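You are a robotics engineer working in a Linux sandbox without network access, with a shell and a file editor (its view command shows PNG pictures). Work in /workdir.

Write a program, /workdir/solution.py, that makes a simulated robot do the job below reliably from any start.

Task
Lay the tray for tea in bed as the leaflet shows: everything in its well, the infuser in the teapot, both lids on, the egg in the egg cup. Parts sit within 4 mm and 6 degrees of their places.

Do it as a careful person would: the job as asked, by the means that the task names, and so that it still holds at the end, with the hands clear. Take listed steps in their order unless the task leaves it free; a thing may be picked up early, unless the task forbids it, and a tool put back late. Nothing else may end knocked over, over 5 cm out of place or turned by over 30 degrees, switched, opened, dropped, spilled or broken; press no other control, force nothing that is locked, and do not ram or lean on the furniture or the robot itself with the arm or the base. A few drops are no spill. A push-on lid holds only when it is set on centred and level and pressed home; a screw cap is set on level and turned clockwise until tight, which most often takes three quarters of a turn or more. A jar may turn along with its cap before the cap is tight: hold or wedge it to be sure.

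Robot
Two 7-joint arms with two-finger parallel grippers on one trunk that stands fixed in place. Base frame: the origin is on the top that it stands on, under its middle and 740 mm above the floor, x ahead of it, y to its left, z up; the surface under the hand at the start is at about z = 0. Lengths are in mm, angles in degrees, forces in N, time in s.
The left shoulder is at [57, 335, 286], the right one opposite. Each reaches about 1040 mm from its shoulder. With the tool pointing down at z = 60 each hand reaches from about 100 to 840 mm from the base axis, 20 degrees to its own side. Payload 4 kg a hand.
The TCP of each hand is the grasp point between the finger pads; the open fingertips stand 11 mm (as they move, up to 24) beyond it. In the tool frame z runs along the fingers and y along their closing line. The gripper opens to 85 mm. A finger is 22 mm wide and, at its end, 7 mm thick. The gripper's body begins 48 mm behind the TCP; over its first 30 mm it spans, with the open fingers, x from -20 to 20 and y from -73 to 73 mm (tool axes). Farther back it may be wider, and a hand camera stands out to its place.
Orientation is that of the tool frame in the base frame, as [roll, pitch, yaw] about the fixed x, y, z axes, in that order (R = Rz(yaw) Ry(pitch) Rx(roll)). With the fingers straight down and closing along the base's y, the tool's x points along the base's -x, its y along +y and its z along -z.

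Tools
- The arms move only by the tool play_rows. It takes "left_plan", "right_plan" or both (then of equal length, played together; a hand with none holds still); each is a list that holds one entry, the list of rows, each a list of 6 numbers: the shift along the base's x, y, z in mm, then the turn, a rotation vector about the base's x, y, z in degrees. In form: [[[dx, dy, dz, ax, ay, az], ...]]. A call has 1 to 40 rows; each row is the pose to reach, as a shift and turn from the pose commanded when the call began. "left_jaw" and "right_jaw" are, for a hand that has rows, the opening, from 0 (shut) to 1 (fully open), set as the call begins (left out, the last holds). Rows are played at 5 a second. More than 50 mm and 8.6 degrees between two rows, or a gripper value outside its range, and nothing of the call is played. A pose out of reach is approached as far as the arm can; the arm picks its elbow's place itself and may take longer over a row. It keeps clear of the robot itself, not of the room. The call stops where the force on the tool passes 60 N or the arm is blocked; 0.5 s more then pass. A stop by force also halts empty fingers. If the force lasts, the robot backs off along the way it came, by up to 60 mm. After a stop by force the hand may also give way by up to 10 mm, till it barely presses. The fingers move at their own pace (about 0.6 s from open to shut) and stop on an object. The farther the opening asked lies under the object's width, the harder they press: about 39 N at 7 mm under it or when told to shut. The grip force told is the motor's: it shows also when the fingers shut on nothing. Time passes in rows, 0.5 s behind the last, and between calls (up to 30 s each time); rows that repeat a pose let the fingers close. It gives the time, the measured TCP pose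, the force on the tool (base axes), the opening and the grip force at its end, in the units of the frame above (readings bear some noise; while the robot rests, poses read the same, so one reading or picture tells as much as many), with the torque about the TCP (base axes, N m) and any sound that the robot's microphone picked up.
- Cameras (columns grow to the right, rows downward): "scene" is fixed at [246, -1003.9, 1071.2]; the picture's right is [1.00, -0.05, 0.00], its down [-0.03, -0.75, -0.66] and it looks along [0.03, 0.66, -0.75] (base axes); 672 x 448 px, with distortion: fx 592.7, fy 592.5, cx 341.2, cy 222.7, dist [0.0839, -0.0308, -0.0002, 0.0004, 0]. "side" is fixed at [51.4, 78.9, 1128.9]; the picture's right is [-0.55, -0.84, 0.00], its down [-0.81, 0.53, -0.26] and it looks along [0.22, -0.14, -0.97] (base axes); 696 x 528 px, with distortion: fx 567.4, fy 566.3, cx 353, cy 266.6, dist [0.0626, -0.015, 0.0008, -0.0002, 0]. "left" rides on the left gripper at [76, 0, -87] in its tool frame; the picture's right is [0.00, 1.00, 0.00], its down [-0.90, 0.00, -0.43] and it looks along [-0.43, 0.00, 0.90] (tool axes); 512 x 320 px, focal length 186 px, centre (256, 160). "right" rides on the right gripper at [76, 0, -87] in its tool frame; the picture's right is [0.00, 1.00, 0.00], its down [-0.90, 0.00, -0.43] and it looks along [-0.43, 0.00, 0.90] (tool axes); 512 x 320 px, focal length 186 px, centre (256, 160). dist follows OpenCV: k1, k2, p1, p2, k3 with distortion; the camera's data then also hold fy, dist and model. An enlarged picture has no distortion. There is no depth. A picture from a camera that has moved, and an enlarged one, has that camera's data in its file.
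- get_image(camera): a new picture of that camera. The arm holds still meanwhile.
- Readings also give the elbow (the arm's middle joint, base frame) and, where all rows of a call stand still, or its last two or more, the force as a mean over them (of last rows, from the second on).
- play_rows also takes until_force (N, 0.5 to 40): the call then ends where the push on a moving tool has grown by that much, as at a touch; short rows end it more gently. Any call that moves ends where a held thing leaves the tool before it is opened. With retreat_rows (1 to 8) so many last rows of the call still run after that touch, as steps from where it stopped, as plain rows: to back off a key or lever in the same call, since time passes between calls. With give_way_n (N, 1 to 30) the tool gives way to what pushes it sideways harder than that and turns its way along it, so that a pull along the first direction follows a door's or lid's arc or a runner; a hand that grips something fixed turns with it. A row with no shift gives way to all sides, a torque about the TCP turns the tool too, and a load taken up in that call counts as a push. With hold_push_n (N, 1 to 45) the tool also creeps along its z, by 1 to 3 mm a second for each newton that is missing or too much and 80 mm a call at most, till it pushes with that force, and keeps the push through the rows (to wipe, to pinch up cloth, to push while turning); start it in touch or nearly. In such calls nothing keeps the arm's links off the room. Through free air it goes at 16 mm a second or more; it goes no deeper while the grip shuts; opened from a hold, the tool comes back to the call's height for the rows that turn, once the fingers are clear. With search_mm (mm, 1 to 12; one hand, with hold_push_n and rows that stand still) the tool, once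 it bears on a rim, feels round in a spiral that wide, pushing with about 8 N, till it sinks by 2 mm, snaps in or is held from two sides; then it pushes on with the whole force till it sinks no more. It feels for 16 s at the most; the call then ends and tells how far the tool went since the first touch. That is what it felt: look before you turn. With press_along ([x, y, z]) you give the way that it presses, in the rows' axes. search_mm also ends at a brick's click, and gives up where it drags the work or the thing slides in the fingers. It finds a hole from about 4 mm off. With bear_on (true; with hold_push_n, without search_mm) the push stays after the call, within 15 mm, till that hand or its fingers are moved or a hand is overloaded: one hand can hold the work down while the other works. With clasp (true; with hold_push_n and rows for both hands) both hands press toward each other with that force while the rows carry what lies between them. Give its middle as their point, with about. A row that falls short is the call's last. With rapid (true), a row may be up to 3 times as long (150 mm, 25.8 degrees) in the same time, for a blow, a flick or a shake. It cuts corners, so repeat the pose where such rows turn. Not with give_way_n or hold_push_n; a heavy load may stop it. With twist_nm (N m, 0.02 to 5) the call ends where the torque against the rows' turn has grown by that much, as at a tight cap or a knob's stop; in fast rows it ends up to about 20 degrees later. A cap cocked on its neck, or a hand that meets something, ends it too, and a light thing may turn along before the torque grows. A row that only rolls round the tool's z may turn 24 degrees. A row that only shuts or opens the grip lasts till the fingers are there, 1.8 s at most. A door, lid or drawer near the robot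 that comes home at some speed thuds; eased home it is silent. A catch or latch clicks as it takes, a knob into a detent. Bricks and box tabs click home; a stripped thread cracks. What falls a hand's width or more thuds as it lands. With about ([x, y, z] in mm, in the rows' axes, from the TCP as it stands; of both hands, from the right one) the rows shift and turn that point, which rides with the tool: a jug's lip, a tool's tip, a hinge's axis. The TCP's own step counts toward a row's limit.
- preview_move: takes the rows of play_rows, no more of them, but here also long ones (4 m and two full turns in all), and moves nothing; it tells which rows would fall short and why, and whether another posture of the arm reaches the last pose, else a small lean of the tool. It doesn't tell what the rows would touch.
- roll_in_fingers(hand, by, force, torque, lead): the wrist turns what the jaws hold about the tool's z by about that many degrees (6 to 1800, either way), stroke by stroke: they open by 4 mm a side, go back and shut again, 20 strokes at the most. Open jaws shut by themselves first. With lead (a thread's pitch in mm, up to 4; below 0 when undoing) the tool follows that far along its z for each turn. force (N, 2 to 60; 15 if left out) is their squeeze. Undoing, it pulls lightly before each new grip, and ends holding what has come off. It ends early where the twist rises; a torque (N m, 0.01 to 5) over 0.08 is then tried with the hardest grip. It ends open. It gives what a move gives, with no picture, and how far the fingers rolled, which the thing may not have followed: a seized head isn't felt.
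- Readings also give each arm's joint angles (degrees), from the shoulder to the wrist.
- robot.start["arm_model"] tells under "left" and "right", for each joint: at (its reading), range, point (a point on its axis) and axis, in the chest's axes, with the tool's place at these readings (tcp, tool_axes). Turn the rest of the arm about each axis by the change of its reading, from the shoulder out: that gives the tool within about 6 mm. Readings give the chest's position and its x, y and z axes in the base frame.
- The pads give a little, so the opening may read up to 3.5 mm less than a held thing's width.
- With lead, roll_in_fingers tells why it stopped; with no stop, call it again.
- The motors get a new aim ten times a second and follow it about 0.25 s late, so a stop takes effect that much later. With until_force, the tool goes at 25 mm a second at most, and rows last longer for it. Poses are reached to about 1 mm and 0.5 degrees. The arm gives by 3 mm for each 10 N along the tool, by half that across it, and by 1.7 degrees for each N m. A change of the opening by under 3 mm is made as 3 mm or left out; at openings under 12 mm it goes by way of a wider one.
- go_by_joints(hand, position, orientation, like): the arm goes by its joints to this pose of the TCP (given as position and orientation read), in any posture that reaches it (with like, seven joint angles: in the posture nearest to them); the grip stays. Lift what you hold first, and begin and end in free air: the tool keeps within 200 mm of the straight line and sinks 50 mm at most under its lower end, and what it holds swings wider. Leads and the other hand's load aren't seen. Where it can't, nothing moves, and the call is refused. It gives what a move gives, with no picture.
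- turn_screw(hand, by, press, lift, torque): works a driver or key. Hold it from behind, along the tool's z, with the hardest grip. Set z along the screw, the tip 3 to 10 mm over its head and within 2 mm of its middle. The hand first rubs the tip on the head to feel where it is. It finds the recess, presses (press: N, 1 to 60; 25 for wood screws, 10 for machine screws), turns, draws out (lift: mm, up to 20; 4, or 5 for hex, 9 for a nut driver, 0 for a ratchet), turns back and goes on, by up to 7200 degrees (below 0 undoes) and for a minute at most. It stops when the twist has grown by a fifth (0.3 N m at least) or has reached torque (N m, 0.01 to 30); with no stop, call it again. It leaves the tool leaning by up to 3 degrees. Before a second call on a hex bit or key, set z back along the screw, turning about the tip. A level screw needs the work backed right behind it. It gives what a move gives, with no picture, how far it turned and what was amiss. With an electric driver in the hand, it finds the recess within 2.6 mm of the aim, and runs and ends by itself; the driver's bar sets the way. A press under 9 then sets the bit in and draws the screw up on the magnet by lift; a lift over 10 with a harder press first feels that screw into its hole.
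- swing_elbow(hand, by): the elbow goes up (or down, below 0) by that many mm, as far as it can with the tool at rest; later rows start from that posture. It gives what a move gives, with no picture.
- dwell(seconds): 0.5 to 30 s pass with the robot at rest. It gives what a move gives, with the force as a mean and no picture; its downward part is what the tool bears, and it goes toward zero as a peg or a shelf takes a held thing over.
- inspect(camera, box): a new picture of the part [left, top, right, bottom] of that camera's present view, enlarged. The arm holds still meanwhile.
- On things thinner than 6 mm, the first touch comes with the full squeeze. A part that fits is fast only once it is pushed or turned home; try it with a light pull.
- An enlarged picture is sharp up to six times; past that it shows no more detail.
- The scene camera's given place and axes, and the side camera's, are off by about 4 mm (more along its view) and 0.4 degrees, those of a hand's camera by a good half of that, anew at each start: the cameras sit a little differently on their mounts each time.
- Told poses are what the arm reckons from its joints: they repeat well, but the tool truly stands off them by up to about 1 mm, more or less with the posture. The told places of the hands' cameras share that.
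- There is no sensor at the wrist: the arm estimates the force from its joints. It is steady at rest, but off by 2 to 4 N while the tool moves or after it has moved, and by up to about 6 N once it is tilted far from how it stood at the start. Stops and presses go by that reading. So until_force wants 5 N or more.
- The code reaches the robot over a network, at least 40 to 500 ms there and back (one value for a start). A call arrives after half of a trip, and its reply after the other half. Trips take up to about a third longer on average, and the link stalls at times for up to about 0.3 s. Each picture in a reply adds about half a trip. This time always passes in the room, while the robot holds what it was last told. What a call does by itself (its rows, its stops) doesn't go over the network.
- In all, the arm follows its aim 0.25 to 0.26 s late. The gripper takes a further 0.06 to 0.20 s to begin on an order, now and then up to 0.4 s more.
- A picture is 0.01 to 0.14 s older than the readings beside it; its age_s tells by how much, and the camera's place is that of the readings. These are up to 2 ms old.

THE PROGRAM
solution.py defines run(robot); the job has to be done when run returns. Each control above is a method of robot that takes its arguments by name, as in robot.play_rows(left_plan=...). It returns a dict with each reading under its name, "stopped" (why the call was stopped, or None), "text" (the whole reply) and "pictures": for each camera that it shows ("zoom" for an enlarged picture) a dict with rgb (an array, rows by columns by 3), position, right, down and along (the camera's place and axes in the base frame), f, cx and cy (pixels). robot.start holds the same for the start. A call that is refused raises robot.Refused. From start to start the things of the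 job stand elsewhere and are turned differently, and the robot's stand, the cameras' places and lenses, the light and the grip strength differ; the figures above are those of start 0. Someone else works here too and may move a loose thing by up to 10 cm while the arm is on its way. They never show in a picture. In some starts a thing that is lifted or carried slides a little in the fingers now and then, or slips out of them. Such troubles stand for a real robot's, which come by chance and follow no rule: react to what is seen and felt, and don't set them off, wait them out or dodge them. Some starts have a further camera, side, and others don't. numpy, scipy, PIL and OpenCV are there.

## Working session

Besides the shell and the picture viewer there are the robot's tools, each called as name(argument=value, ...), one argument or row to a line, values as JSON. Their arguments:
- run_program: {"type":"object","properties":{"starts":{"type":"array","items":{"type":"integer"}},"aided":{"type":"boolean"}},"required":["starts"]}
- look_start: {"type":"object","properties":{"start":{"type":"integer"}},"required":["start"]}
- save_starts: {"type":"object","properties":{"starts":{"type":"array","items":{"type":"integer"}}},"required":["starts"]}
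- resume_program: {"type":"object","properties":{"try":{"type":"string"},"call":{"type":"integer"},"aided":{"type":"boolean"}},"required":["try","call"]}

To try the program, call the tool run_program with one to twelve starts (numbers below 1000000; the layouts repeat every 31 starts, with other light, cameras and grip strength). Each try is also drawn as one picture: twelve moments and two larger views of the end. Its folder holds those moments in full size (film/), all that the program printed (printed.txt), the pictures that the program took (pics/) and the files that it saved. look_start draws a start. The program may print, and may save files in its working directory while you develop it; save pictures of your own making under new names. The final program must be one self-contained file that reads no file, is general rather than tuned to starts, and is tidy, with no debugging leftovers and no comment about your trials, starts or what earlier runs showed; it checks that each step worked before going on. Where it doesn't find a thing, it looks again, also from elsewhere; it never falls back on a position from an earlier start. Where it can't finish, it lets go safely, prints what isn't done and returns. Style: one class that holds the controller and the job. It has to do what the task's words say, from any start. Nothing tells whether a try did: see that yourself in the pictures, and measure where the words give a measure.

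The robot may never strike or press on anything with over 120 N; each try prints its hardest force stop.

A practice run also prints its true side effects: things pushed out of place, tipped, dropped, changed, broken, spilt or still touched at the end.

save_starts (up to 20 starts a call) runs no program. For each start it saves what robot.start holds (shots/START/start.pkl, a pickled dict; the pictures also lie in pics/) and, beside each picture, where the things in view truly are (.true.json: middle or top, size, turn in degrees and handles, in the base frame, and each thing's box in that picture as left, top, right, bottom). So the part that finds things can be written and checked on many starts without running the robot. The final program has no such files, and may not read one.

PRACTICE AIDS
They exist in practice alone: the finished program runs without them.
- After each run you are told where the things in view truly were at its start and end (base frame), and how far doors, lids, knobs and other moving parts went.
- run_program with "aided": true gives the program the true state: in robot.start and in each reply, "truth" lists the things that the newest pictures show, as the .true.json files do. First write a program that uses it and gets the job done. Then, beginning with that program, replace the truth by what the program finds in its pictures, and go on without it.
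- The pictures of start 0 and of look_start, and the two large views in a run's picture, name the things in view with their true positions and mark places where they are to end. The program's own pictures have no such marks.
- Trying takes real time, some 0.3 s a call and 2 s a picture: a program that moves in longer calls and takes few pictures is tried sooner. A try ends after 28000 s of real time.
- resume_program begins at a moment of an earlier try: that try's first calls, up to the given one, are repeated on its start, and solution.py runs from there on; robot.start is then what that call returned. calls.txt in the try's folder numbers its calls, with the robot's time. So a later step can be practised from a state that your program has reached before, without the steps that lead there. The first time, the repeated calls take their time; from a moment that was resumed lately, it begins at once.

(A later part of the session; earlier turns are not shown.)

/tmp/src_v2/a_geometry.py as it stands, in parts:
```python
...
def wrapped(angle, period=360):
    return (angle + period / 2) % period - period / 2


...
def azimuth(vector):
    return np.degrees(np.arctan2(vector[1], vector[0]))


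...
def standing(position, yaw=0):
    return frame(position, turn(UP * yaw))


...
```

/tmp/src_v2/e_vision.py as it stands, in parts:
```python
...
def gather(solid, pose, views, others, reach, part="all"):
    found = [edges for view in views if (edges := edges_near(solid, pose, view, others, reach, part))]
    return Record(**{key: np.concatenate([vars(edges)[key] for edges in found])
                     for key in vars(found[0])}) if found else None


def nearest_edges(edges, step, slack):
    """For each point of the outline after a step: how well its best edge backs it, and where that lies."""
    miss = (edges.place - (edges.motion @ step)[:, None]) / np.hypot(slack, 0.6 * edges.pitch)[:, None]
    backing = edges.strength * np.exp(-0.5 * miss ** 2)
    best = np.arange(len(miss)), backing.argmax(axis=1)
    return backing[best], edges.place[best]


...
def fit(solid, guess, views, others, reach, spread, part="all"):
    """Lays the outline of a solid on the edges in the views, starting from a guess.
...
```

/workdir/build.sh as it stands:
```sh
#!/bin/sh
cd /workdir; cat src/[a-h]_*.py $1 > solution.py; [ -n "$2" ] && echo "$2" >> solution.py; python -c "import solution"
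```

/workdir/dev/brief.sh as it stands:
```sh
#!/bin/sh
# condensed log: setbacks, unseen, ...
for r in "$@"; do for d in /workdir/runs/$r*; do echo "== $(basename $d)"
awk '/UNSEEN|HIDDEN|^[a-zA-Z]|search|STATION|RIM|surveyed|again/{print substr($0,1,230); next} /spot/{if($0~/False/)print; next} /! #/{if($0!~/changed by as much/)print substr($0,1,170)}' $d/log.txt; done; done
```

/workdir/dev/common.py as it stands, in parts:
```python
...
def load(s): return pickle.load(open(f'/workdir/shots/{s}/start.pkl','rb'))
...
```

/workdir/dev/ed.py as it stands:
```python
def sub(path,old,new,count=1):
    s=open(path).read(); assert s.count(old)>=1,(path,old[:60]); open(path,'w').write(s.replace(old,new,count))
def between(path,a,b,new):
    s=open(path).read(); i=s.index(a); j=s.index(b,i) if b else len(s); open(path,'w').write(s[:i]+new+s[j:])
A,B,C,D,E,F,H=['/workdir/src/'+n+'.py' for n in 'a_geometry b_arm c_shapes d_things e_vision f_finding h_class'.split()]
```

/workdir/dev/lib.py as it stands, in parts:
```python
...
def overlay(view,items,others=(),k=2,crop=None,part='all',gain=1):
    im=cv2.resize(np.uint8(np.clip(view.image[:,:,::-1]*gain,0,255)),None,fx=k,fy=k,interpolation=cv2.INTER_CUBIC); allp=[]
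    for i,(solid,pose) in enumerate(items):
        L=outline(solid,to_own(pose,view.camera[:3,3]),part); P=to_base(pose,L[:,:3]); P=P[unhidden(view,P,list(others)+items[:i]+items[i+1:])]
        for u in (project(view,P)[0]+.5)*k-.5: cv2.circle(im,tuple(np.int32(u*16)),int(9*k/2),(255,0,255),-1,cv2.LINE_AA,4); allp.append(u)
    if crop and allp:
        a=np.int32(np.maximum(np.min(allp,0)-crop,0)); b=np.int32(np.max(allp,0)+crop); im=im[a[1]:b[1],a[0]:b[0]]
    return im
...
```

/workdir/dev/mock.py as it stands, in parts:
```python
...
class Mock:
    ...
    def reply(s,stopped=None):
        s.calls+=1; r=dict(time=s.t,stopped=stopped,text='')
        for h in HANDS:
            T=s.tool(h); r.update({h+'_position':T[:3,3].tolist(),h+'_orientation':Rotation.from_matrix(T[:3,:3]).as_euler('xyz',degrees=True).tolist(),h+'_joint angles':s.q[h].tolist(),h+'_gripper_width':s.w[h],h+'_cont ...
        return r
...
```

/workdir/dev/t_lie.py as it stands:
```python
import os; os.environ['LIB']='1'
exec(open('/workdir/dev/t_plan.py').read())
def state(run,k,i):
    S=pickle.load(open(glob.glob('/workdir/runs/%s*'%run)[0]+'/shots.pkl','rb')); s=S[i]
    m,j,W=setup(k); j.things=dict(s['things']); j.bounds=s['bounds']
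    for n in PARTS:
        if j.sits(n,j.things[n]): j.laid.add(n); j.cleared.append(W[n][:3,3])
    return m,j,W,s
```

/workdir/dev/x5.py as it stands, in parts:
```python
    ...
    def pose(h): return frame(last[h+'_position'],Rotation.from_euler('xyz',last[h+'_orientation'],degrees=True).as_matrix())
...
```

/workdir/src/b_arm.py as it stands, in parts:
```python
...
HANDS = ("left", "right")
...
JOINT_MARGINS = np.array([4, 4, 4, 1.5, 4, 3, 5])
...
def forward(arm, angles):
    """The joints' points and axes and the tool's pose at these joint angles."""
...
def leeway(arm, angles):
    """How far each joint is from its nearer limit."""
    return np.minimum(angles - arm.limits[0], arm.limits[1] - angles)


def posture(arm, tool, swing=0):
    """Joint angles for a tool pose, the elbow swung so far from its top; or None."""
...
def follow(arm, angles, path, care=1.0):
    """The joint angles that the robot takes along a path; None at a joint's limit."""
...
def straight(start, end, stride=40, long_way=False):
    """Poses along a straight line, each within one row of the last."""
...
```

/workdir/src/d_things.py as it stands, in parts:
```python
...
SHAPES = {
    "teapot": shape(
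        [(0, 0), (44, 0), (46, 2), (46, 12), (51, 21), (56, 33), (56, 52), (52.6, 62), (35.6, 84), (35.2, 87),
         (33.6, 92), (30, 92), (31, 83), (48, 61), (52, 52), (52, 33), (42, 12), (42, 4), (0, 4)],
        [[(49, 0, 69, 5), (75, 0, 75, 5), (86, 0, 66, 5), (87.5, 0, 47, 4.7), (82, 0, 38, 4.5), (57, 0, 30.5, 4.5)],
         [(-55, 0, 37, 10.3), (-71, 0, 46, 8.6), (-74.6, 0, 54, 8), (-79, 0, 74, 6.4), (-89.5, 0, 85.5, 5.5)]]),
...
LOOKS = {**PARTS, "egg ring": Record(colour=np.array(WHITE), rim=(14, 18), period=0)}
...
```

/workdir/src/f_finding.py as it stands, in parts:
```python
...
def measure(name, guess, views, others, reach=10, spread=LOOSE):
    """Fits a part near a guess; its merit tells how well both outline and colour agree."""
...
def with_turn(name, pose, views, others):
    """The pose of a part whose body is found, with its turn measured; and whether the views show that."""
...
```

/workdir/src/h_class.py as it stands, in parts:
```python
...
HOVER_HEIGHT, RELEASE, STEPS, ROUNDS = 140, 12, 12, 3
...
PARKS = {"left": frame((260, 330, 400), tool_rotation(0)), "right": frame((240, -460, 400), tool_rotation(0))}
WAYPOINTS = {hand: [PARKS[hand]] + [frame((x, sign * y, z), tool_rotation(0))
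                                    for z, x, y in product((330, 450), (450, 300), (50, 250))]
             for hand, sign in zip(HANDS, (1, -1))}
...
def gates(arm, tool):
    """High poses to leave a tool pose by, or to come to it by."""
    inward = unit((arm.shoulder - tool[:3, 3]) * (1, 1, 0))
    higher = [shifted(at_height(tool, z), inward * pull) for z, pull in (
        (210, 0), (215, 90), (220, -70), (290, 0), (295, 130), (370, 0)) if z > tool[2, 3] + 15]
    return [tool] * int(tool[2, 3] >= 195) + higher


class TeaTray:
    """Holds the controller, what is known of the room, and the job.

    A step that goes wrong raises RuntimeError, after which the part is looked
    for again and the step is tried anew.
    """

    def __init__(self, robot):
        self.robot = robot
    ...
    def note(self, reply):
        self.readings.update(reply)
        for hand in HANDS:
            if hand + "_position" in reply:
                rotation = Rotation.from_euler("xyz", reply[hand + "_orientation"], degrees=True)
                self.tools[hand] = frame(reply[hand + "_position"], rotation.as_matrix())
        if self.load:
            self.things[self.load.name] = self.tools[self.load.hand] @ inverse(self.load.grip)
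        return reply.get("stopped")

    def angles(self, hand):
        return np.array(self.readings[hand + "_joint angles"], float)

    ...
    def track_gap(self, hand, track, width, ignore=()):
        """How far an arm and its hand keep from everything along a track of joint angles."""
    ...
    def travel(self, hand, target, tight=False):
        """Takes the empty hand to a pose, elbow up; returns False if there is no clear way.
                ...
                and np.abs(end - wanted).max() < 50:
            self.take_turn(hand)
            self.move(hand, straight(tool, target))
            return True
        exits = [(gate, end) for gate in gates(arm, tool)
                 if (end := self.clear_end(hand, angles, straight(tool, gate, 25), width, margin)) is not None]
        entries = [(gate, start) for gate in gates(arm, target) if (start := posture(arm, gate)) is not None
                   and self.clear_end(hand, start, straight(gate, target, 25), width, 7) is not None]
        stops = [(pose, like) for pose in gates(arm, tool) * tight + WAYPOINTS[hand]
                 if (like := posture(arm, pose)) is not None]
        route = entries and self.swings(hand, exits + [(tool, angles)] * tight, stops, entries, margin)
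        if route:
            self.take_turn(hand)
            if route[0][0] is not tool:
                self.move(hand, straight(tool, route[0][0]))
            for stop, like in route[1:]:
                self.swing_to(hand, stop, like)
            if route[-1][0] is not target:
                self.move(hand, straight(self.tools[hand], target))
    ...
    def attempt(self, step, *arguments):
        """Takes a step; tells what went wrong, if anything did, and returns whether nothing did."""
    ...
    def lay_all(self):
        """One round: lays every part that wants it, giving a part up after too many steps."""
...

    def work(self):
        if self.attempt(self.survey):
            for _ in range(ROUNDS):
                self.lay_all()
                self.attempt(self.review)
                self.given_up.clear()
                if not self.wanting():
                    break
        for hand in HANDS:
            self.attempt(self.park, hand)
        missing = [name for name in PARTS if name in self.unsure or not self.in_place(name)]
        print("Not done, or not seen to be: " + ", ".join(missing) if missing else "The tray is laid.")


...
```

```bash
cd /workdir && python - <<'E'
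exec(open('/workdir/dev/ed.py').read())
between(F,'def turned_to_fit','def measure','''def tube_backing(name, pose, views, others, slack):
    """How well a part's handle, spout or posts lie on edges, from 0 to 1."""
    edges = gather(SHAPES[name], pose, views, others, 6, "tubes")
    return 0 if edges is None else nearest_edges(edges, np.zeros(6), slack)[0].sum() / (len(edges.place) + 8)


''')
between(F,'    for searching in (False, True):\n        guess = turned','def nearest_views','''    period = LOOKS[name].period
    turns = [pose @ standing((0, 0, 0), yaw) for yaw in range(0, period, 4)]
    guesses = pose, max(turns, key=lambda turned: tube_backing(name, turned, views, others, 1.3))
    fits = [fit(solid, guess, views, others, 6, (1, 1, 1, 2, 2, 5)).pose for guess in guesses]
    backings = [tube_backing(name, each, views, others, 0.5) for each in fits]
    best = int(backings[1] > backings[0] + 0.05)
    return (fits[best], True) if backings[best] > 0.36 else (pose, False)


''')
E
cat > /tmp/t3.py <<'E'
exec(open('/workdir/dev/lib.py').read())
name='timer'; data=pickle.load(open('/tmp/timer.pkl','rb')); rng=np.random.default_rng(0); out=[]; t0=time.time()
for run,i,v,P,yaw,e in data:
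    others=[(SHAPES[n],p) for n,p in v.things.items() if n!=name]
    P=measure(name,P,[v],others).pose
    T=P@standing((0,0,0),wrapped(yaw-azimuth(P[:,0]),120)); r=[]
    for d in (0,rng.choice([-30,30,45])):
        Q,sure=with_turn(name,T@standing((0,0,0),d),[v],others); r+=[round(wrapped(azimuth(Q[:,0])-yaw,120)),sure,round(tube_backing(name,Q,[v],others,.5),2)]
    second=max(tube_backing(name,T@standing((0,0,0),d),[v],others,.5) for d in range(14,108,3))
    out.append(r+[second])
    if abs(r[0])>3 or abs(r[3])>3 or not r[1] or not r[4]: print(run,i,r,round(second,2))
o=np.array(out); print(np.percentile(o[:,2],[0,5,25,50,100]),np.percentile(o[:,6],[0,50,75,95,100]),(time.time()-t0)/len(o))
E
python /tmp/t3.py
```

```text
023_start13 90 [4, True, np.float64(0.53), 4, True, np.float64(0.53)] 0.33
026_start13 86 [7, True, np.float64(0.47), 8, True, np.float64(0.48)] 0.34
[0.44 0.52 0.6  0.65 0.79] [0.29 0.38 0.43 0.52 0.59] 0.606342674505831
```

```bash
cd /workdir && grep -n "timer" runs/026_start13/log.txt | cut -c1-150; cat > /tmp/t2.py <<'E'
exec(open('/workdir/dev/lib.py').read())
data=pickle.load(open('/tmp/timer.pkl','rb')); ims=[]; name='timer'
for run,i,v,P,yaw,e in data:
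  if (run,i) in(('023_start13',90),('026_start13',86),('026_start13',85),('026_start13',84)):
    others=[(SHAPES[n],p) for n,p in v.things.items() if n!=name]
    P=measure(name,P,[v],others).pose; T=P@standing((0,0,0),wrapped(yaw-azimuth(P[:,0]),120)); Q,_=with_turn(name,T,[v],others)
    ims.append(np.vstack([cv2.resize(overlay(v,[(SHAPES['timer'],x)],k=2,crop=30,gain=1.2),(260,330)) for x in (T,Q)]))
cv2.imwrite('/tmp/o.png',np.hstack(ims))
E
python /tmp/t2.py
```

```text
5:        p13 timer ok s0.49 c0.79 n492 tilt 0.1 [297.2 225.1   7.5] ERR [ 1.3  0.  -0.5] yaw -0.6 ttilt 0 
111:  358 #175 p79 lay timer
112:  371 #179 p79 pick timer left (45, 0, 0) yaw 0
113:        p80 timer ok s0.51 c0.72 n159 tilt 0.0 [297.  224.4   7.2] ERR [ 1.  -0.5 -0.8] yaw -2.3 ttilt 0 
114:        p81 timer ok s0.51 c0.71 n166 tilt 0.1 [297.2 224.7   7.3] ERR [ 1.1 -0.3 -0.7] yaw -1.4 ttilt 0 
115:        p82 timer ok s0.51 c0.62 n177 tilt 0.2 [297.6 224.5   7.7] ERR [ 1.5 -0.5 -0.3] yaw -1.0 ttilt 0 
119:        p84 timer ok s0.48 c0.51 n160 tilt 0.4 off [ 1.2  0.3 49.4  0.1] ERR [ 1.3 -0.6  0.5] yaw -1.9 ttilt 0 
120:        p86 timer ok s0.50 c0.51 n159 tilt 2.3 off [ 1.  -1.1 15.   0.1] ERR [ 3.1 -2.4  1.6] yaw -1.1 ttilt 0 
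121:        p88 timer ok s0.53 c0.45 n160 tilt 2.0 off [-1.4  0.9 13.5 -0.2] ERR [ 2.  -1.   0.8] yaw -1.5 ttilt 2 
122:        p90 timer ok s0.49 c0.52 n157 tilt 1.6 off [ 1.  -1.8 15.7  3.6] ERR [ 2.7 -3.2  2.6] yaw 2.4 ttilt 0 
124:        p91 timer ok s0.57 c0.47 n156 tilt 1.7 off [-1.   1.9  8.4  2.2] ERR [ 1.3 -0.7 -0.6] yaw 3.1 ttilt 2 
125:        p93 timer ok s0.54 c0.46 n156 tilt 0.4 off [-0.3 -0.2 14.2 -4.7] ERR [ 0.9 -1.1  0.3] yaw -1.8 ttilt 0 
127:        p94 timer ok s0.49 c0.48 n144 tilt 0.2 off [ 0.4 -0.2  1.3 -0.4] ERR [ 0.7 -1.   0.2] yaw -1.4 ttilt 0 
129:        p95 timer ok s0.55 c0.57 n146 tilt 0.1 off [ 0.5  0.1  1.4 -0.1] ERR [ 0.8 -0.7  0.3] yaw -1.2 ttilt 0 
260:TRUE teapot 1.4/0/0, infuser 0.5/-0/0, teapot lid 0.5/-0/0, sugar pot 1.0/-1/0, milk jug 1.0/0/0, sugar lid 1.1/0/0, timer 1.0/1/0, egg cup 1.5/-0
```

View /tmp/o.png

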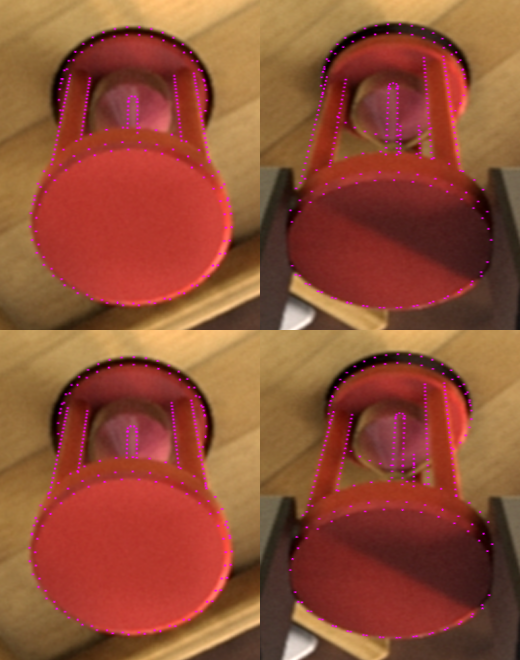

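```bash
cd /workdir && cat > /tmp/t1.py <<'E'
exec(open('/workdir/dev/t_lie.py').read())
m,j,W,s=state('026_start25',25,-1); h='right'
m.q[h]=np.array([-16.8,65.3,-73.,136.2,136.8,11.6,120.6]); m.w[h]=53; j.note(m.reply()); j.parked.discard(h)
arm=j.arms[h]; tool=j.tools[h]; print(tool, arm.limits, leeway(arm,j.angles(h)), j.track_gap(h,[j.angles(h)],53))
print(forward(arm,j.angles(h))[0])
for g in gates(arm,tool):
    tr=follow(arm,j.angles(h),straight(tool,g,25)); print(g[:3,3],tr and (tr[-1].round(),j.track_gap(h,tr,53)),posture(arm,g))
print(j.travel(h,PARKS[h]),j.travel(h,PARKS[h],True))
E
python /tmp/t1.py; tail -22 runs/026_start25/calls.txt | cut -c1-200
```

```text
[[  0.13  -0.98  -0.18 252.19]
 [ -0.57  -0.22   0.79  50.17]
 [ -0.81   0.    -0.58 140.15]
 [  0.     0.     0.     1.  ]] [[-175. -126. -175.   20. -175.    6. -175.]
 [ 175.  126.  175.  145.  175.  117.  175.]] [158.2  60.7 102.    8.8  38.2   5.6  54.4] 34.27368290099769
[[  60.1  -330.    157.5 ]
 [  58.59 -335.15  285.8 ]
 [ 239.72 -396.53  373.79]
 [ 420.81 -449.21  467.18]
 [ 344.8  -280.16  371.58]
 [ 307.08 -195.63  320.04]
 [ 277.37  -62.65  222.63]]
[252.19  50.17 210.  ] None [ 28.53  21.5    0.   134.69 -87.82  51.56 -29.79]
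[211.6  -30.16 215.  ] None None
[283.75 112.65 220.  ] None [ 35.24  24.83   0.   123.65 -87.23  48.77 -39.98]
[252.19  50.17 290.  ] None [ 28.53   9.34  -0.   128.04 -73.71  54.63 -53.07]
[193.56 -65.86 295.  ] None [  5.53  -3.23   0.   140.58 -59.97  68.93 -46.18]
[252.19  50.17 370.  ] None [ 28.53   1.18   0.   118.73 -63.4   61.08 -72.28]
False False
273 577.5 s play_rows
274 578.1 s inspect
275 578.7 s inspect
276 580.3 s play_rows
277 584.1 s play_rows
278 584.5 s inspect
279 587.4 s play_rows
280 587.8 s inspect
281 589.5 s play_rows
282 597.4 s play_rows
283 600.9 s play_rows
284 601.3 s inspect
285 602.0 s inspect
286 604.7 s play_rows
287 605.0 s inspect
288 605.6 s inspect
289 609.5 s play_rows
290 609.9 s inspect
291 611.4 s play_rows
292 613.3 s play_rows
293 613.7 s inspect
294 618.0 s play_rows
```

```bash
cd /workdir && python - <<'E'
exec(open('/workdir/dev/ed.py').read())
sub(H,'''        stops = [(pose, like) for pose in gates(arm, tool) * tight + WAYPOINTS[hand]
                 if (like := posture(arm, pose)) is not None]
''','''        stops = [(pose, like) for pose in WAYPOINTS[hand] if (like := posture(arm, pose)) is not None]
        stops += raised_postures(arm, angles) if tight else []
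''')
sub(H,'''class TeaTray:''','''def raised_postures(arm, angles):
    """Poses, with their joint angles, that lie round a posture and have the tool higher up."""
    draws = angles + np.random.default_rng(0).normal(0, 1, (300, 7)) * np.linspace(8, 35, 300)[:, None]
    stops = [(forward(arm, like)[2], like) for like in draws if np.all(leeway(arm, like) > JOINT_MARGINS)]
    return [(pose, like) for pose, like in stops if pose[2, 3] > forward(arm, angles)[2][2, 3] + 50]


class TeaTray:''')
between(H,'    def work(self):','        for hand in HANDS:\n            self.attempt(self.park','''    def work(self):
        if self.attempt(self.survey):
            self.lay_all()
            for _ in range(ROUNDS):
                grasps = len(self.grasps)
                self.attempt(self.review)
                self.given_up.clear()
                self.lay_all()
                if len(self.grasps) == grasps:
                    break
''')
E
cat >> /tmp/t1.py <<'E'
print(len(raised_postures(arm,np.array([-16.8,65.3,-73.,136.2,136.8,11.6,120.6]))),m.t,j.angles(h))
E
time python /tmp/t1.py | tail -2
```

```text
False True
40 35.271535106604695 [-35.85 -12.64   0.   100.25  -0.    92.39  35.85]
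real	0m2.963s
user	0m5.418s
sys	0m0.082s
```

```bash
cd /workdir && grep -H -i "held thing\|left the\|leaves\|slip\|thud\|in the fingers" runs/0[12]*/log.txt | cut -c1-210 | head -20; grep -H "MOVED" runs/02[2-6]*/log.txt | cut -c1-150; ./build.sh dev/harness.py
```

```text
runs/015_start19/log.txt:      ! #196 stopped in row 7 (right hand): the held thing left the tool; the commanded pose is now the measured one []
runs/015_start19/log.txt:teapot lid: the right arm was stopped: stopped in row 7 (right hand): the held thing left the tool; the commanded pose is now the measured one
runs/017_start0/log.txt:      ! #43 stopped in row 13 (right hand): the held thing left the tool; the commanded pose is now th 
runs/017_start0/log.txt:teapot: the right arm was stopped: stopped in row 13 (right hand): the held thing left the tool; the commanded pose is now the measured one
runs/017_start13/log.txt:      ! #44 stopped in row 3 (right hand): the held thing left the tool; the commanded pose is now the 
runs/017_start13/log.txt:teapot: the right arm was stopped: stopped in row 3 (right hand): the held thing left the tool; the commanded pose is now the measured one
runs/017_start13/log.txt:      ! #63 stopped in row 3 (right hand): the held thing left the tool; the commanded pose is now the 
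runs/017_start13/log.txt:teapot: the right arm was stopped: stopped in row 3 (right hand): the held thing left the tool; the commanded pose is now the measured one
runs/017_start13/log.txt:      ! #82 stopped in row 3 (right hand): the held thing left the tool; the commanded pose is now the 
runs/017_start13/log.txt:teapot: the right arm was stopped: stopped in row 3 (right hand): the held thing left the tool; the commanded pose is now the measured one
runs/017_start13/log.txt:      ! #101 stopped in row 3 (right hand): the held thing left the tool; the commanded pose is now the 
runs/017_start13/log.txt:teapot: the right arm was stopped: stopped in row 3 (right hand): the held thing left the tool; the commanded pose is now the measured one
runs/017_start13/log.txt:      ! #120 stopped in row 3 (right hand): the held thing left the tool; the commanded pose is now the 
runs/017_start13/log.txt:teapot: the right arm was stopped: stopped in row 3 (right hand): the held thing left the tool; the commanded pose is now the measured one
runs/017_start13/log.txt:      ! #139 stopped in row 3 (right hand): the held thing left the tool; the commanded pose is now the 
runs/017_start13/log.txt:teapot: the right arm was stopped: stopped in row 3 (right hand): the held thing left the tool; the commanded pose is now the measured one
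runs/017_start13/log.txt:      ! #158 stopped in row 3 (right hand): the held thing left the tool; the commanded pose is now the 
runs/017_start13/log.txt:teapot: the right arm was stopped: stopped in row 3 (right hand): the held thing left the tool; the commanded pose is now the measured one
runs/017_start13/log.txt:      ! #177 stopped in row 3 (right hand): the held thing left the tool; the commanded pose is now the 
runs/017_start13/log.txt:teapot: the right arm was stopped: stopped in row 3 (right hand): the held thing left the tool; the commanded pose is now the measured one
runs/024_start20/log.txt:      ! #109 MOVED sugar pot [453.0, -458.0, 29.0] -> [441.0, -547.0, 25.0] tilt 0
runs/025_start7/log.txt:      ! #187 MOVED sugar lid [395.0, 334.0, 16.0] -> [366.0, 381.0, 16.0] tilt 0
```

run_program(
  starts=[1,3,5,9,10,15,17,18],
  aided=true,
)

```text
start 1: the program ran to its end; ended at 510 s after 284 calls; force stops 0; side effects: none; picture: runs/027_start1/film.png
truly, at the start (base frame, mm): bamboo bed tray middle [313.0, -15.0, 18.0], turned -90.0 degrees; small green teapot middle [385.0, -283.0, 54.0], turned 13.0 degrees; yellow cup middle [403.0, 342.0, 42.0], turned -46.0 degrees; white milk jug middle [201.0, -300.0, 42.0], turned -152.0 degrees; white sugar pot middle [493.0, -459.0, 25.0], turned 41.0 degrees; blue egg cup middle [318.0, 230.0, 31.0], turned 180.0 degrees; red sand timer middle [288.0, 295.0, 47.0], turned 180.0 degrees; steel infuser middle [193.0, -444.0, 32.0], turned -17.0 degrees; green teapot lid middle [378.0, -521.0, 16.0], turned 38.0 degrees; white sugar lid middle [238.0, 235.0, 24.0], turned 180.0 degrees; boiled egg middle [259.0, 413.0, 27.0], turned -73.0 degrees; tea tray leaflet middle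 [607.0, -57.0, 133.0], turned -87.0 degrees; white china board middle [344.0, -327.0, 4.0], turned 13.0 degrees; white egg board middle [318.0, 290.0, 10.0], turned -90.0 degrees
truly, at the end (base frame, mm): bamboo bed tray middle [313.0, -15.0, 18.0], turned -90.0 degrees; small green teapot middle [359.0, 47.0, 52.0], turned -89.0 degrees; yellow cup middle [276.0, -103.0, 40.0], turned -89.0 degrees; white milk jug middle [387.0, -83.0, 40.0], turned -89.0 degrees; white sugar pot middle [375.0, -151.0, 31.0], turned -91.0 degrees; blue egg cup middle [247.0, 16.0, 29.0], turned 147.0 degrees; red sand timer middle [247.0, 99.0, 45.0], turned 150.0 degrees; steel infuser middle [360.0, 49.0, 74.0], turned 107.0 degrees; green teapot lid middle [359.0, 47.0, 110.0], turned 113.0 degrees; white sugar lid middle [375.0, -150.0, 65.0], turned 137.0 degrees; boiled egg middle [248.0, 14.0, 53.0], turned -140.0 degrees; white egg board middle [318.0, 290.0, 10.0], turned -90.0 degrees; white china board middle [344.0, -327.0, 4.0], turned 13.0 degrees
[]

start 3: the program ran to its end; ended at 443 s after 276 calls; force stops 0; side effects: none; picture: runs/027_start3/film.png
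truly, at the start (base frame, mm): bamboo bed tray middle [313.0, -15.0, 18.0], turned -90.0 degrees; small green teapot middle [388.0, -278.0, 54.0], turned 13.0 degrees; yellow cup middle [390.0, 300.0, 42.0], turned 180.0 degrees; white milk jug middle [382.0, -514.0, 34.0], turned 13.0 degrees; white sugar pot middle [212.0, -316.0, 33.0], turned 20.0 degrees; blue egg cup middle [552.0, 301.0, 23.0], turned -118.0 degrees; red sand timer middle [294.0, 317.0, 47.0], turned 147.0 degrees; steel infuser middle [134.0, -82.0, 28.0], turned -76.0 degrees; green teapot lid middle [235.0, -438.0, 24.0], turned 6.0 degrees; white sugar lid middle [207.0, 262.0, 24.0], turned 169.0 degrees; boiled egg middle [289.0, 406.0, 27.0], turned 94.0 degrees; succulent middle [670.0, 515.0, 53.0], turned -160.0 degrees; tea tray leaflet middle [614.0, -23.0, 133.0], turned -87.0 degrees; white egg board middle [318.0, 290.0, 10.0], turned -90.0 degrees; white china board middle [347.0, -322.0, 4.0], turned 13.0 degrees
truly, at the end (base frame, mm): bamboo bed tray middle [313.0, -15.0, 18.0], turned -90.0 degrees; small green teapot middle [360.0, 47.0, 52.0], turned -90.0 degrees; yellow cup middle [276.0, -103.0, 40.0], turned -90.0 degrees; white milk jug middle [388.0, -83.0, 40.0], turned -89.0 degrees; white sugar pot middle [374.0, -150.0, 31.0], turned -90.0 degrees; blue egg cup middle [246.0, 15.0, 29.0], turned -179.0 degrees; red sand timer middle [247.0, 99.0, 45.0], turned 151.0 degrees; steel infuser middle [362.0, 47.0, 74.0], turned -46.0 degrees; green teapot lid middle [361.0, 47.0, 110.0], turned 95.0 degrees; white sugar lid middle [375.0, -150.0, 65.0], turned 124.0 degrees; boiled egg middle [248.0, 15.0, 53.0], turned 32.0 degrees; white egg board middle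 [318.0, 290.0, 10.0], turned -90.0 degrees; white china board middle [347.0, -322.0, 4.0], turned 13.0 degrees
[]

start 5: the program ran to its end; ended at 548 s after 355 calls; force stops 0; side effects: none; picture: runs/027_start5/film.png
truly, at the start (base frame, mm): bamboo bed tray middle [331.0, -58.0, 18.0], turned -89.0 degrees; small green teapot middle [389.0, -332.0, 54.0], turned 15.0 degrees; yellow cup middle [390.0, 250.0, 42.0], turned 180.0 degrees; white milk jug middle [626.0, -387.0, 34.0], turned -86.0 degrees; white sugar pot middle [345.0, -530.0, 25.0], turned -49.0 degrees; blue egg cup middle [364.0, 401.0, 23.0], turned -2.0 degrees; red sand timer middle [288.0, 245.0, 47.0], turned 180.0 degrees; steel infuser middle [555.0, -473.0, 28.0], turned -163.0 degrees; green teapot lid middle [242.0, -492.0, 24.0], turned -118.0 degrees; white sugar lid middle [264.0, 418.0, 16.0], turned -47.0 degrees; boiled egg middle [152.0, 345.0, 27.0], turned -111.0 degrees; tea tray leaflet middle [576.0, -28.0, 133.0], turned -89.0 degrees; white china board middle [349.0, -377.0, 4.0], turned 15.0 degrees; white egg board middle [318.0, 240.0, 10.0], turned -90.0 degrees
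truly, at the end (base frame, mm): bamboo bed tray middle [331.0, -58.0, 18.0], turned -89.0 degrees; small green teapot middle [376.0, 5.0, 52.0], turned -89.0 degrees; yellow cup middle [296.0, -147.0, 40.0], turned -88.0 degrees; white milk jug middle [408.0, -124.0, 40.0], turned -88.0 degrees; white sugar pot middle [397.0, -191.0, 31.0], turned -89.0 degrees; blue egg cup middle [263.0, -29.0, 29.0], turned -70.0 degrees; red sand timer middle [262.0, 54.0, 45.0], turned 151.0 degrees; steel infuser middle [375.0, 7.0, 74.0], turned -105.0 degrees; green teapot lid middle [376.0, 5.0, 110.0], turned -26.0 degrees; white sugar lid middle [396.0, -192.0, 65.0], turned -121.0 degrees; boiled egg middle [265.0, -29.0, 53.0], turned 108.0 degrees; white egg board middle [318.0, 240.0, 10.0], turned -90.0 degrees; white china board middle [349.0, -377.0, 4.0], turned 15.0 degrees
[]

start 9: the program ran to its end; ended at 462 s after 293 calls; force stops 0; side effects: none; picture: runs/027_start9/film.png
truly, at the start (base frame, mm): bamboo bed tray middle [313.0, -15.0, 18.0], turned -90.0 degrees; small green teapot middle [394.0, -289.0, 54.0], turned 8.0 degrees; yellow cup middle [399.0, 321.0, 42.0], turned -179.0 degrees; white milk jug middle [626.0, -383.0, 34.0], turned -98.0 degrees; white sugar pot middle [379.0, -500.0, 25.0], turned 64.0 degrees; blue egg cup middle [306.0, 407.0, 31.0], turned -12.0 degrees; red sand timer middle [297.0, 314.0, 47.0], turned -179.0 degrees; steel infuser middle [127.0, -105.0, 28.0], turned 27.0 degrees; green teapot lid middle [211.0, -428.0, 24.0], turned 142.0 degrees; white sugar lid middle [442.0, 425.0, 21.0], turned 90.0 degrees; boiled egg middle [158.0, 401.0, 27.0], turned -102.0 degrees;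 tea tray leaflet middle [598.0, 13.0, 133.0], turned -97.0 degrees; white egg board middle [327.0, 310.0, 10.0], turned -89.0 degrees; white china board middle [350.0, -330.0, 4.0], turned 8.0 degrees
truly, at the end (base frame, mm): bamboo bed tray middle [313.0, -15.0, 18.0], turned -90.0 degrees; small green teapot middle [358.0, 48.0, 52.0], turned -89.0 degrees; yellow cup middle [275.0, -104.0, 40.0], turned -90.0 degrees; white milk jug middle [388.0, -83.0, 40.0], turned -89.0 degrees; white sugar pot middle [376.0, -150.0, 31.0], turned -91.0 degrees; blue egg cup middle [247.0, 15.0, 29.0], turned -87.0 degrees; red sand timer middle [249.0, 100.0, 45.0], turned 150.0 degrees; steel infuser middle [361.0, 47.0, 74.0], turned 79.0 degrees; green teapot lid middle [359.0, 47.0, 110.0], turned -128.0 degrees; white sugar lid middle [375.0, -151.0, 65.0], turned -15.0 degrees; boiled egg middle [246.0, 14.0, 53.0], turned 169.0 degrees; white egg board middle [327.0, 310.0, 10.0], turned -89.0 degrees; white china board middle [350.0, -330.0, 4.0], turned 8.0 degrees
[]

start 10: the program ran to its end; ended at 462 s after 311 calls; force stops 0; side effects: none; picture: runs/027_start10/film.png
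truly, at the start (base frame, mm): bamboo bed tray middle [313.0, 35.0, 18.0], turned -90.0 degrees; small green teapot middle [389.0, -227.0, 54.0], turned 12.0 degrees; yellow cup middle [417.0, 385.0, 42.0], turned -58.0 degrees; white milk jug middle [605.0, -328.0, 34.0], turned -159.0 degrees; white sugar pot middle [388.0, -353.0, 33.0], turned 172.0 degrees; blue egg cup middle [434.0, 274.0, 31.0], turned -9.0 degrees; red sand timer middle [296.0, 296.0, 47.0], turned -80.0 degrees; steel infuser middle [164.0, -220.0, 33.0], turned 70.0 degrees; green teapot lid middle [184.0, -447.0, 16.0], turned 92.0 degrees; white sugar lid middle [196.0, 326.0, 24.0], turned -56.0 degrees; boiled egg middle [307.0, 419.0, 35.0], turned 4.0 degrees; tea tray leaflet middle [606.0, 10.0, 133.0], turned -88.0 degrees; white china board middle [347.0, -270.0, 4.0], turned 12.0 degrees; white egg board middle [318.0, 340.0, 10.0], turned -90.0 degrees
truly, at the end (base frame, mm): bamboo bed tray middle [313.0, 35.0, 18.0], turned -90.0 degrees; small green teapot middle [359.0, 97.0, 52.0], turned -90.0 degrees; yellow cup middle [275.0, -53.0, 40.0], turned -90.0 degrees; white milk jug middle [387.0, -33.0, 40.0], turned -90.0 degrees; white sugar pot middle [375.0, -101.0, 31.0], turned -90.0 degrees; blue egg cup middle [248.0, 65.0, 29.0], turned -69.0 degrees; red sand timer middle [247.0, 149.0, 45.0], turned -90.0 degrees; steel infuser middle [359.0, 100.0, 74.0], turned 144.0 degrees; green teapot lid middle [360.0, 99.0, 110.0], turned -163.0 degrees; white sugar lid middle [374.0, -101.0, 65.0], turned -161.0 degrees; boiled egg middle [248.0, 64.0, 53.0], turned -68.0 degrees; white egg board middle [318.0, 340.0, 10.0], turned -90.0 degrees
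[]

start 15: the program ran to its end; ended at 819 s after 385 calls; force stops 0; side effects: none; picture: runs/027_start15/film.png
truly, at the start (base frame, mm): bamboo bed tray middle [313.0, -15.0, 18.0], turned -90.0 degrees; small green teapot middle [389.0, -276.0, 54.0], turned 12.0 degrees; yellow cup middle [383.0, 299.0, 42.0], turned -15.0 degrees; white milk jug middle [517.0, -433.0, 34.0], turned 53.0 degrees; white sugar pot middle [598.0, -293.0, 25.0], turned -49.0 degrees; blue egg cup middle [549.0, 285.0, 23.0], turned -125.0 degrees; red sand timer middle [279.0, 267.0, 47.0], turned -1.0 degrees; steel infuser middle [164.0, -285.0, 32.0], turned -47.0 degrees; green teapot lid middle [333.0, -414.0, 24.0], turned -66.0 degrees; white sugar lid middle [217.0, 272.0, 24.0], turned 96.0 degrees; boiled egg middle [241.0, 409.0, 27.0], turned -12.0 degrees; white egg board middle [318.0, 290.0, 10.0], turned -90.0 degrees; tea tray leaflet middle [606.0, 17.0, 133.0], turned -91.0 degrees; white china board middle [347.0, -320.0, 4.0], turned 12.0 degrees
truly, at the end (base frame, mm): bamboo bed tray middle [313.0, -15.0, 18.0], turned -90.0 degrees; small green teapot middle [359.0, 47.0, 52.0], turned -90.0 degrees; yellow cup middle [276.0, -103.0, 40.0], turned -90.0 degrees; white milk jug middle [388.0, -83.0, 40.0], turned -90.0 degrees; white sugar pot middle [374.0, -150.0, 31.0], turned -92.0 degrees; blue egg cup middle [247.0, 15.0, 29.0], turned -170.0 degrees; red sand timer middle [247.0, 98.0, 45.0], turned -89.0 degrees; steel infuser middle [358.0, 47.0, 74.0], turned 4.0 degrees; green teapot lid middle [358.0, 47.0, 110.0], turned -6.0 degrees; white sugar lid middle [367.0, -133.0, 72.0], turned 70.0 degrees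; boiled egg middle [246.0, 13.0, 53.0], turned -133.0 degrees; white egg board middle [318.0, 290.0, 10.0], turned -90.0 degrees; white china board middle [347.0, -320.0, 4.0], turned 12.0 degrees
['sugar lid']

start 17: the program ran to its end; ended at 462 s after 286 calls; force stops 0; side effects: none; picture: runs/027_start17/film.png
truly, at the start (base frame, mm): bamboo bed tray middle [313.0, 35.0, 18.0], turned -90.0 degrees; small green teapot middle [389.0, -245.0, 54.0], turned 13.0 degrees; yellow cup middle [390.0, 350.0, 42.0], turned 180.0 degrees; white milk jug middle [464.0, -443.0, 34.0], turned 105.0 degrees; white sugar pot middle [347.0, -417.0, 29.0], turned 41.0 degrees; blue egg cup middle [99.0, 459.0, 23.0], turned 92.0 degrees; red sand timer middle [308.0, 385.0, 47.0], turned 38.0 degrees; steel infuser middle [141.0, -228.0, 28.0], turned -61.0 degrees; green teapot lid middle [270.0, -403.0, 24.0], turned 100.0 degrees; white sugar lid middle [238.0, 285.0, 24.0], turned 180.0 degrees; boiled egg middle [363.0, 475.0, 27.0], turned 134.0 degrees; tea tray leaflet middle [593.0, 84.0, 133.0], turned -94.0 degrees; succulent middle [670.0, 565.0, 53.0], turned -160.0 degrees; white egg board middle [318.0, 340.0, 10.0], turned -90.0 degrees; white china board middle [348.0, -289.0, 4.0], turned 13.0 degrees
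truly, at the end (base frame, mm): bamboo bed tray middle [313.0, 35.0, 18.0], turned -90.0 degrees; small green teapot middle [359.0, 98.0, 52.0], turned -90.0 degrees; yellow cup middle [276.0, -53.0, 40.0], turned -90.0 degrees; white milk jug middle [388.0, -33.0, 40.0], turned -90.0 degrees; white sugar pot middle [376.0, -100.0, 31.0], turned -90.0 degrees; blue egg cup middle [247.0, 66.0, 29.0], turned -12.0 degrees; red sand timer middle [247.0, 149.0, 45.0], turned 29.0 degrees; steel infuser middle [357.0, 98.0, 74.0], turned -17.0 degrees; green teapot lid middle [358.0, 97.0, 110.0], turned 175.0 degrees; white sugar lid middle [375.0, -100.0, 65.0], turned 134.0 degrees; boiled egg middle [248.0, 65.0, 53.0], turned 42.0 degrees; white egg board middle [318.0, 340.0, 10.0], turned -90.0 degrees; white china board middle [348.0, -289.0, 4.0], turned 13.0 degrees
[]

start 18: the program ran to its end; ended at 582 s after 323 calls; force stops 0; side effects: none; picture: runs/027_start18/film.png
truly, at the start (base frame, mm): bamboo bed tray middle [313.0, -15.0, 18.0], turned -90.0 degrees; small green teapot middle [389.0, -277.0, 54.0], turned 12.0 degrees; yellow cup middle [390.0, 300.0, 42.0], turned 180.0 degrees; white milk jug middle [482.0, -502.0, 34.0], turned 124.0 degrees; white sugar pot middle [260.0, -491.0, 25.0], turned 41.0 degrees; blue egg cup middle [318.0, 230.0, 31.0], turned 180.0 degrees; red sand timer middle [288.0, 317.0, 47.0], turned 89.0 degrees; steel infuser middle [127.0, -171.0, 28.0], turned -142.0 degrees; green teapot lid middle [189.0, -294.0, 24.0], turned 166.0 degrees; white sugar lid middle [338.0, 407.0, 20.0], turned 92.0 degrees; boiled egg middle [204.0, 406.0, 27.0], turned 8.0 degrees; white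 egg board middle [318.0, 290.0, 10.0], turned -90.0 degrees; tea tray leaflet middle [582.0, 27.0, 133.0], turned -96.0 degrees; white china board middle [347.0, -320.0, 4.0], turned 12.0 degrees; succulent middle [670.0, 515.0, 53.0], turned -160.0 degrees
truly, at the end (base frame, mm): bamboo bed tray middle [313.0, -15.0, 18.0], turned -90.0 degrees; small green teapot middle [359.0, 47.0, 52.0], turned -90.0 degrees; yellow cup middle [275.0, -102.0, 40.0], turned -90.0 degrees; white milk jug middle [387.0, -83.0, 40.0], turned -89.0 degrees; white sugar pot middle [376.0, -151.0, 31.0], turned -90.0 degrees; blue egg cup middle [247.0, 14.0, 29.0], turned 135.0 degrees; red sand timer middle [247.0, 99.0, 45.0], turned 31.0 degrees; steel infuser middle [358.0, 46.0, 74.0], turned -112.0 degrees; green teapot lid middle [359.0, 47.0, 110.0], turned -149.0 degrees; white sugar lid middle [375.0, -151.0, 65.0], turned -13.0 degrees; boiled egg middle [248.0, 16.0, 53.0], turned -45.0 degrees; white egg board middle [318.0, 290.0, 10.0], turned -90.0 degrees; white china board middle [347.0, -320.0, 4.0], turned 12.0 degrees
[]
```

```bash
cd /workdir && dev/brief.sh 027 | uniq -c | cut -c5-200 | grep -v "surveyed\|HIDDEN"
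```

```text
  1 == 027_start1
  1 The tray is laid.
  1 end 509.7 cpu 63
  1 TRUE teapot 0.0/1/0, infuser 2.3/-0/0, teapot lid 0.5/-0/0, sugar pot 1.0/-1/0, milk jug 1.0/1/0, sugar lid 0.5/-0/0, timer 1.0/0/0, egg cup 1.1/-0/0, egg 1.4/0/0, cup 0.5/1/0
  1 == 027_start10
  1       ! #239 stopped in row 7 (left hand): the held thing left the tool; the commanded pose is now the  
  1 lay('egg',): the left arm was stopped: stopped in row 7 (left hand): the held thing left the tool; the commanded pose is now the measured one
  1   363 #240 p104 search egg
  1 The tray is laid.
  1 end 462.1 cpu 65
  1 TRUE teapot 0.0/0/0, infuser 3.0/-0/0, teapot lid 2.3/0/0, sugar pot 1.0/0/0, milk jug 1.0/0/0, sugar lid 1.5/0/0, timer 1.0/0/0, egg cup 1.1/-0/0, egg 1.4/-0/0, cup 0.5/0/0
  1 == 027_start15
  1       ! #163 stopped in row 5 (right hand): the held thing left the tool; the commanded pose is now the 
  1 lay('sugar lid',): the right arm was stopped: stopped in row 5 (right hand): the held thing left the tool; the commanded pose is now the measured one
  1   335 #165 p72 search sugar lid
  3       spot ['sugar lid'] False lost {'sugar lid'} []
  1 lay('sugar lid',): it wasn't found
  1   659 #327 p145 search sugar lid
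  3       spot ['sugar lid'] False lost {'sugar lid'} []
  1 lay('sugar lid',): it wasn't found
  1 Not done, or not seen to be: sugar lid
  1 end 818.9 cpu 84
  1 TRUE teapot 0.0/0/0, infuser 1.1/0/0, teapot lid 1.1/0/0, sugar pot 1.0/-2/0, milk jug 0.0/0/0, sugar lid 20.2/-0/0 BAD, timer 2.0/1/0, egg cup 0.5/0/0, egg 2.2/0/2, cup 0.5/0/0
  1 == 027_start17
  1 The tray is laid.
  1 end 462.1 cpu 61
  1 TRUE teapot 1.0/0/0, infuser 2.3/0/0, teapot lid 1.1/-0/0, sugar pot 1.0/0/0, milk jug 0.0/0/0, sugar lid 0.5/-0/0, timer 1.0/-1/0, egg cup 1.1/0/0, egg 1.0/-0/0, cup 0.5/0/0
  1 == 027_start18
  1       ! #130 MOVED milk jug [482.0, -502.0, 34.0] -> [399.0, -519.0, 34.0] tilt 0
  1         p57 milk jug UNSEEN s0.18 c0.02 n254 tilt 0.1 [ 488.8 -496.5    1.8] ERR [82.3 17.4  1.7] yaw -14.8 ttilt 0 
  1 lay('milk jug',): the milk jug isn't where it was
  1   259 #132 p58 search milk jug
  1         p112 egg UNSEEN s0.41 c0.46 n71 tilt 0.4 off [-0.1 -1.  10.9 30.2] ERR [ 2.7 -1.8 10.3] yaw -0.0 ttilt 18 ?
  1   456 #251 p113 search egg
  1   488 #266 p118 pick egg right (0, 0, 0) yaw 0 RIM
  1 The tray is laid.
  1 end 581.5 cpu 73
  1 TRUE teapot 0.0/0/0, infuser 1.5/-0/0, teapot lid 0.5/0/0, sugar pot 1.4/0/0, milk jug 1.0/1/0, sugar lid 1.1/0/0, timer 1.0/1/0, egg cup 1.1/-0/0, egg 1.4/0/0, cup 1.1/0/0
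  1 == 027_start3
  1 The tray is laid.
  1 end 443.4 cpu 65
  1 TRUE teapot 1.0/0/0, infuser 3.0/0/0, teapot lid 2.1/-0/0, sugar pot 1.0/0/0, milk jug 0.0/1/0, sugar lid 0.5/-0/0, timer 1.0/1/0, egg cup 1.1/0/0, egg 1.0/-0/2, cup 0.5/0/0
  1 == 027_start5
  1         p107 egg UNSEEN s0.36 c0.62 n54 tilt 0.1 off [ -0.2  -0.3  12.4 -45. ] ERR [-4.1  0.7 11.6] yaw -0.0 ttilt 22 ?
  1   390 #243 p108 search egg
  1   416 #258 p113 pick egg right (60, 0, 0) yaw 0 RIM
  1         p124 egg UNSEEN s0.40 c0.68 n135 tilt 0.2 off [ -6.1  10.    1.4 -38.1] ERR [-6.7  4.3  1.2] yaw -0.0 ttilt 18 ?
  1 lay('egg',): the egg isn't where it was
  1   443 #283 p125 search egg
  1   466 #298 p130 pick egg right (30, 0, 0) yaw 0 RIM
  1 The tray is laid.
  1 end 548.1 cpu 67
  1 TRUE teapot 0.2/0/0, infuser 2.4/0/1, teapot lid 0.5/0/1, sugar pot 1.9/0/0, milk jug 1.1/1/0, sugar lid 0.8/-0/0, timer 2.1/0/0, egg cup 1.6/-0/0, egg 0.5/-0/0, cup 1.0/1/0
  1 == 027_start9
  1 The tray is laid.
  1 end 461.6 cpu 64
  1 TRUE teapot 1.4/1/0, infuser 2.1/-0/0, teapot lid 0.5/0/0, sugar pot 1.0/-1/0, milk jug 0.0/1/0, sugar lid 1.1/0/0, timer 2.0/0/0, egg cup 0.5/0/0, egg 1.4/-0/1, cup 1.1/0/0
```

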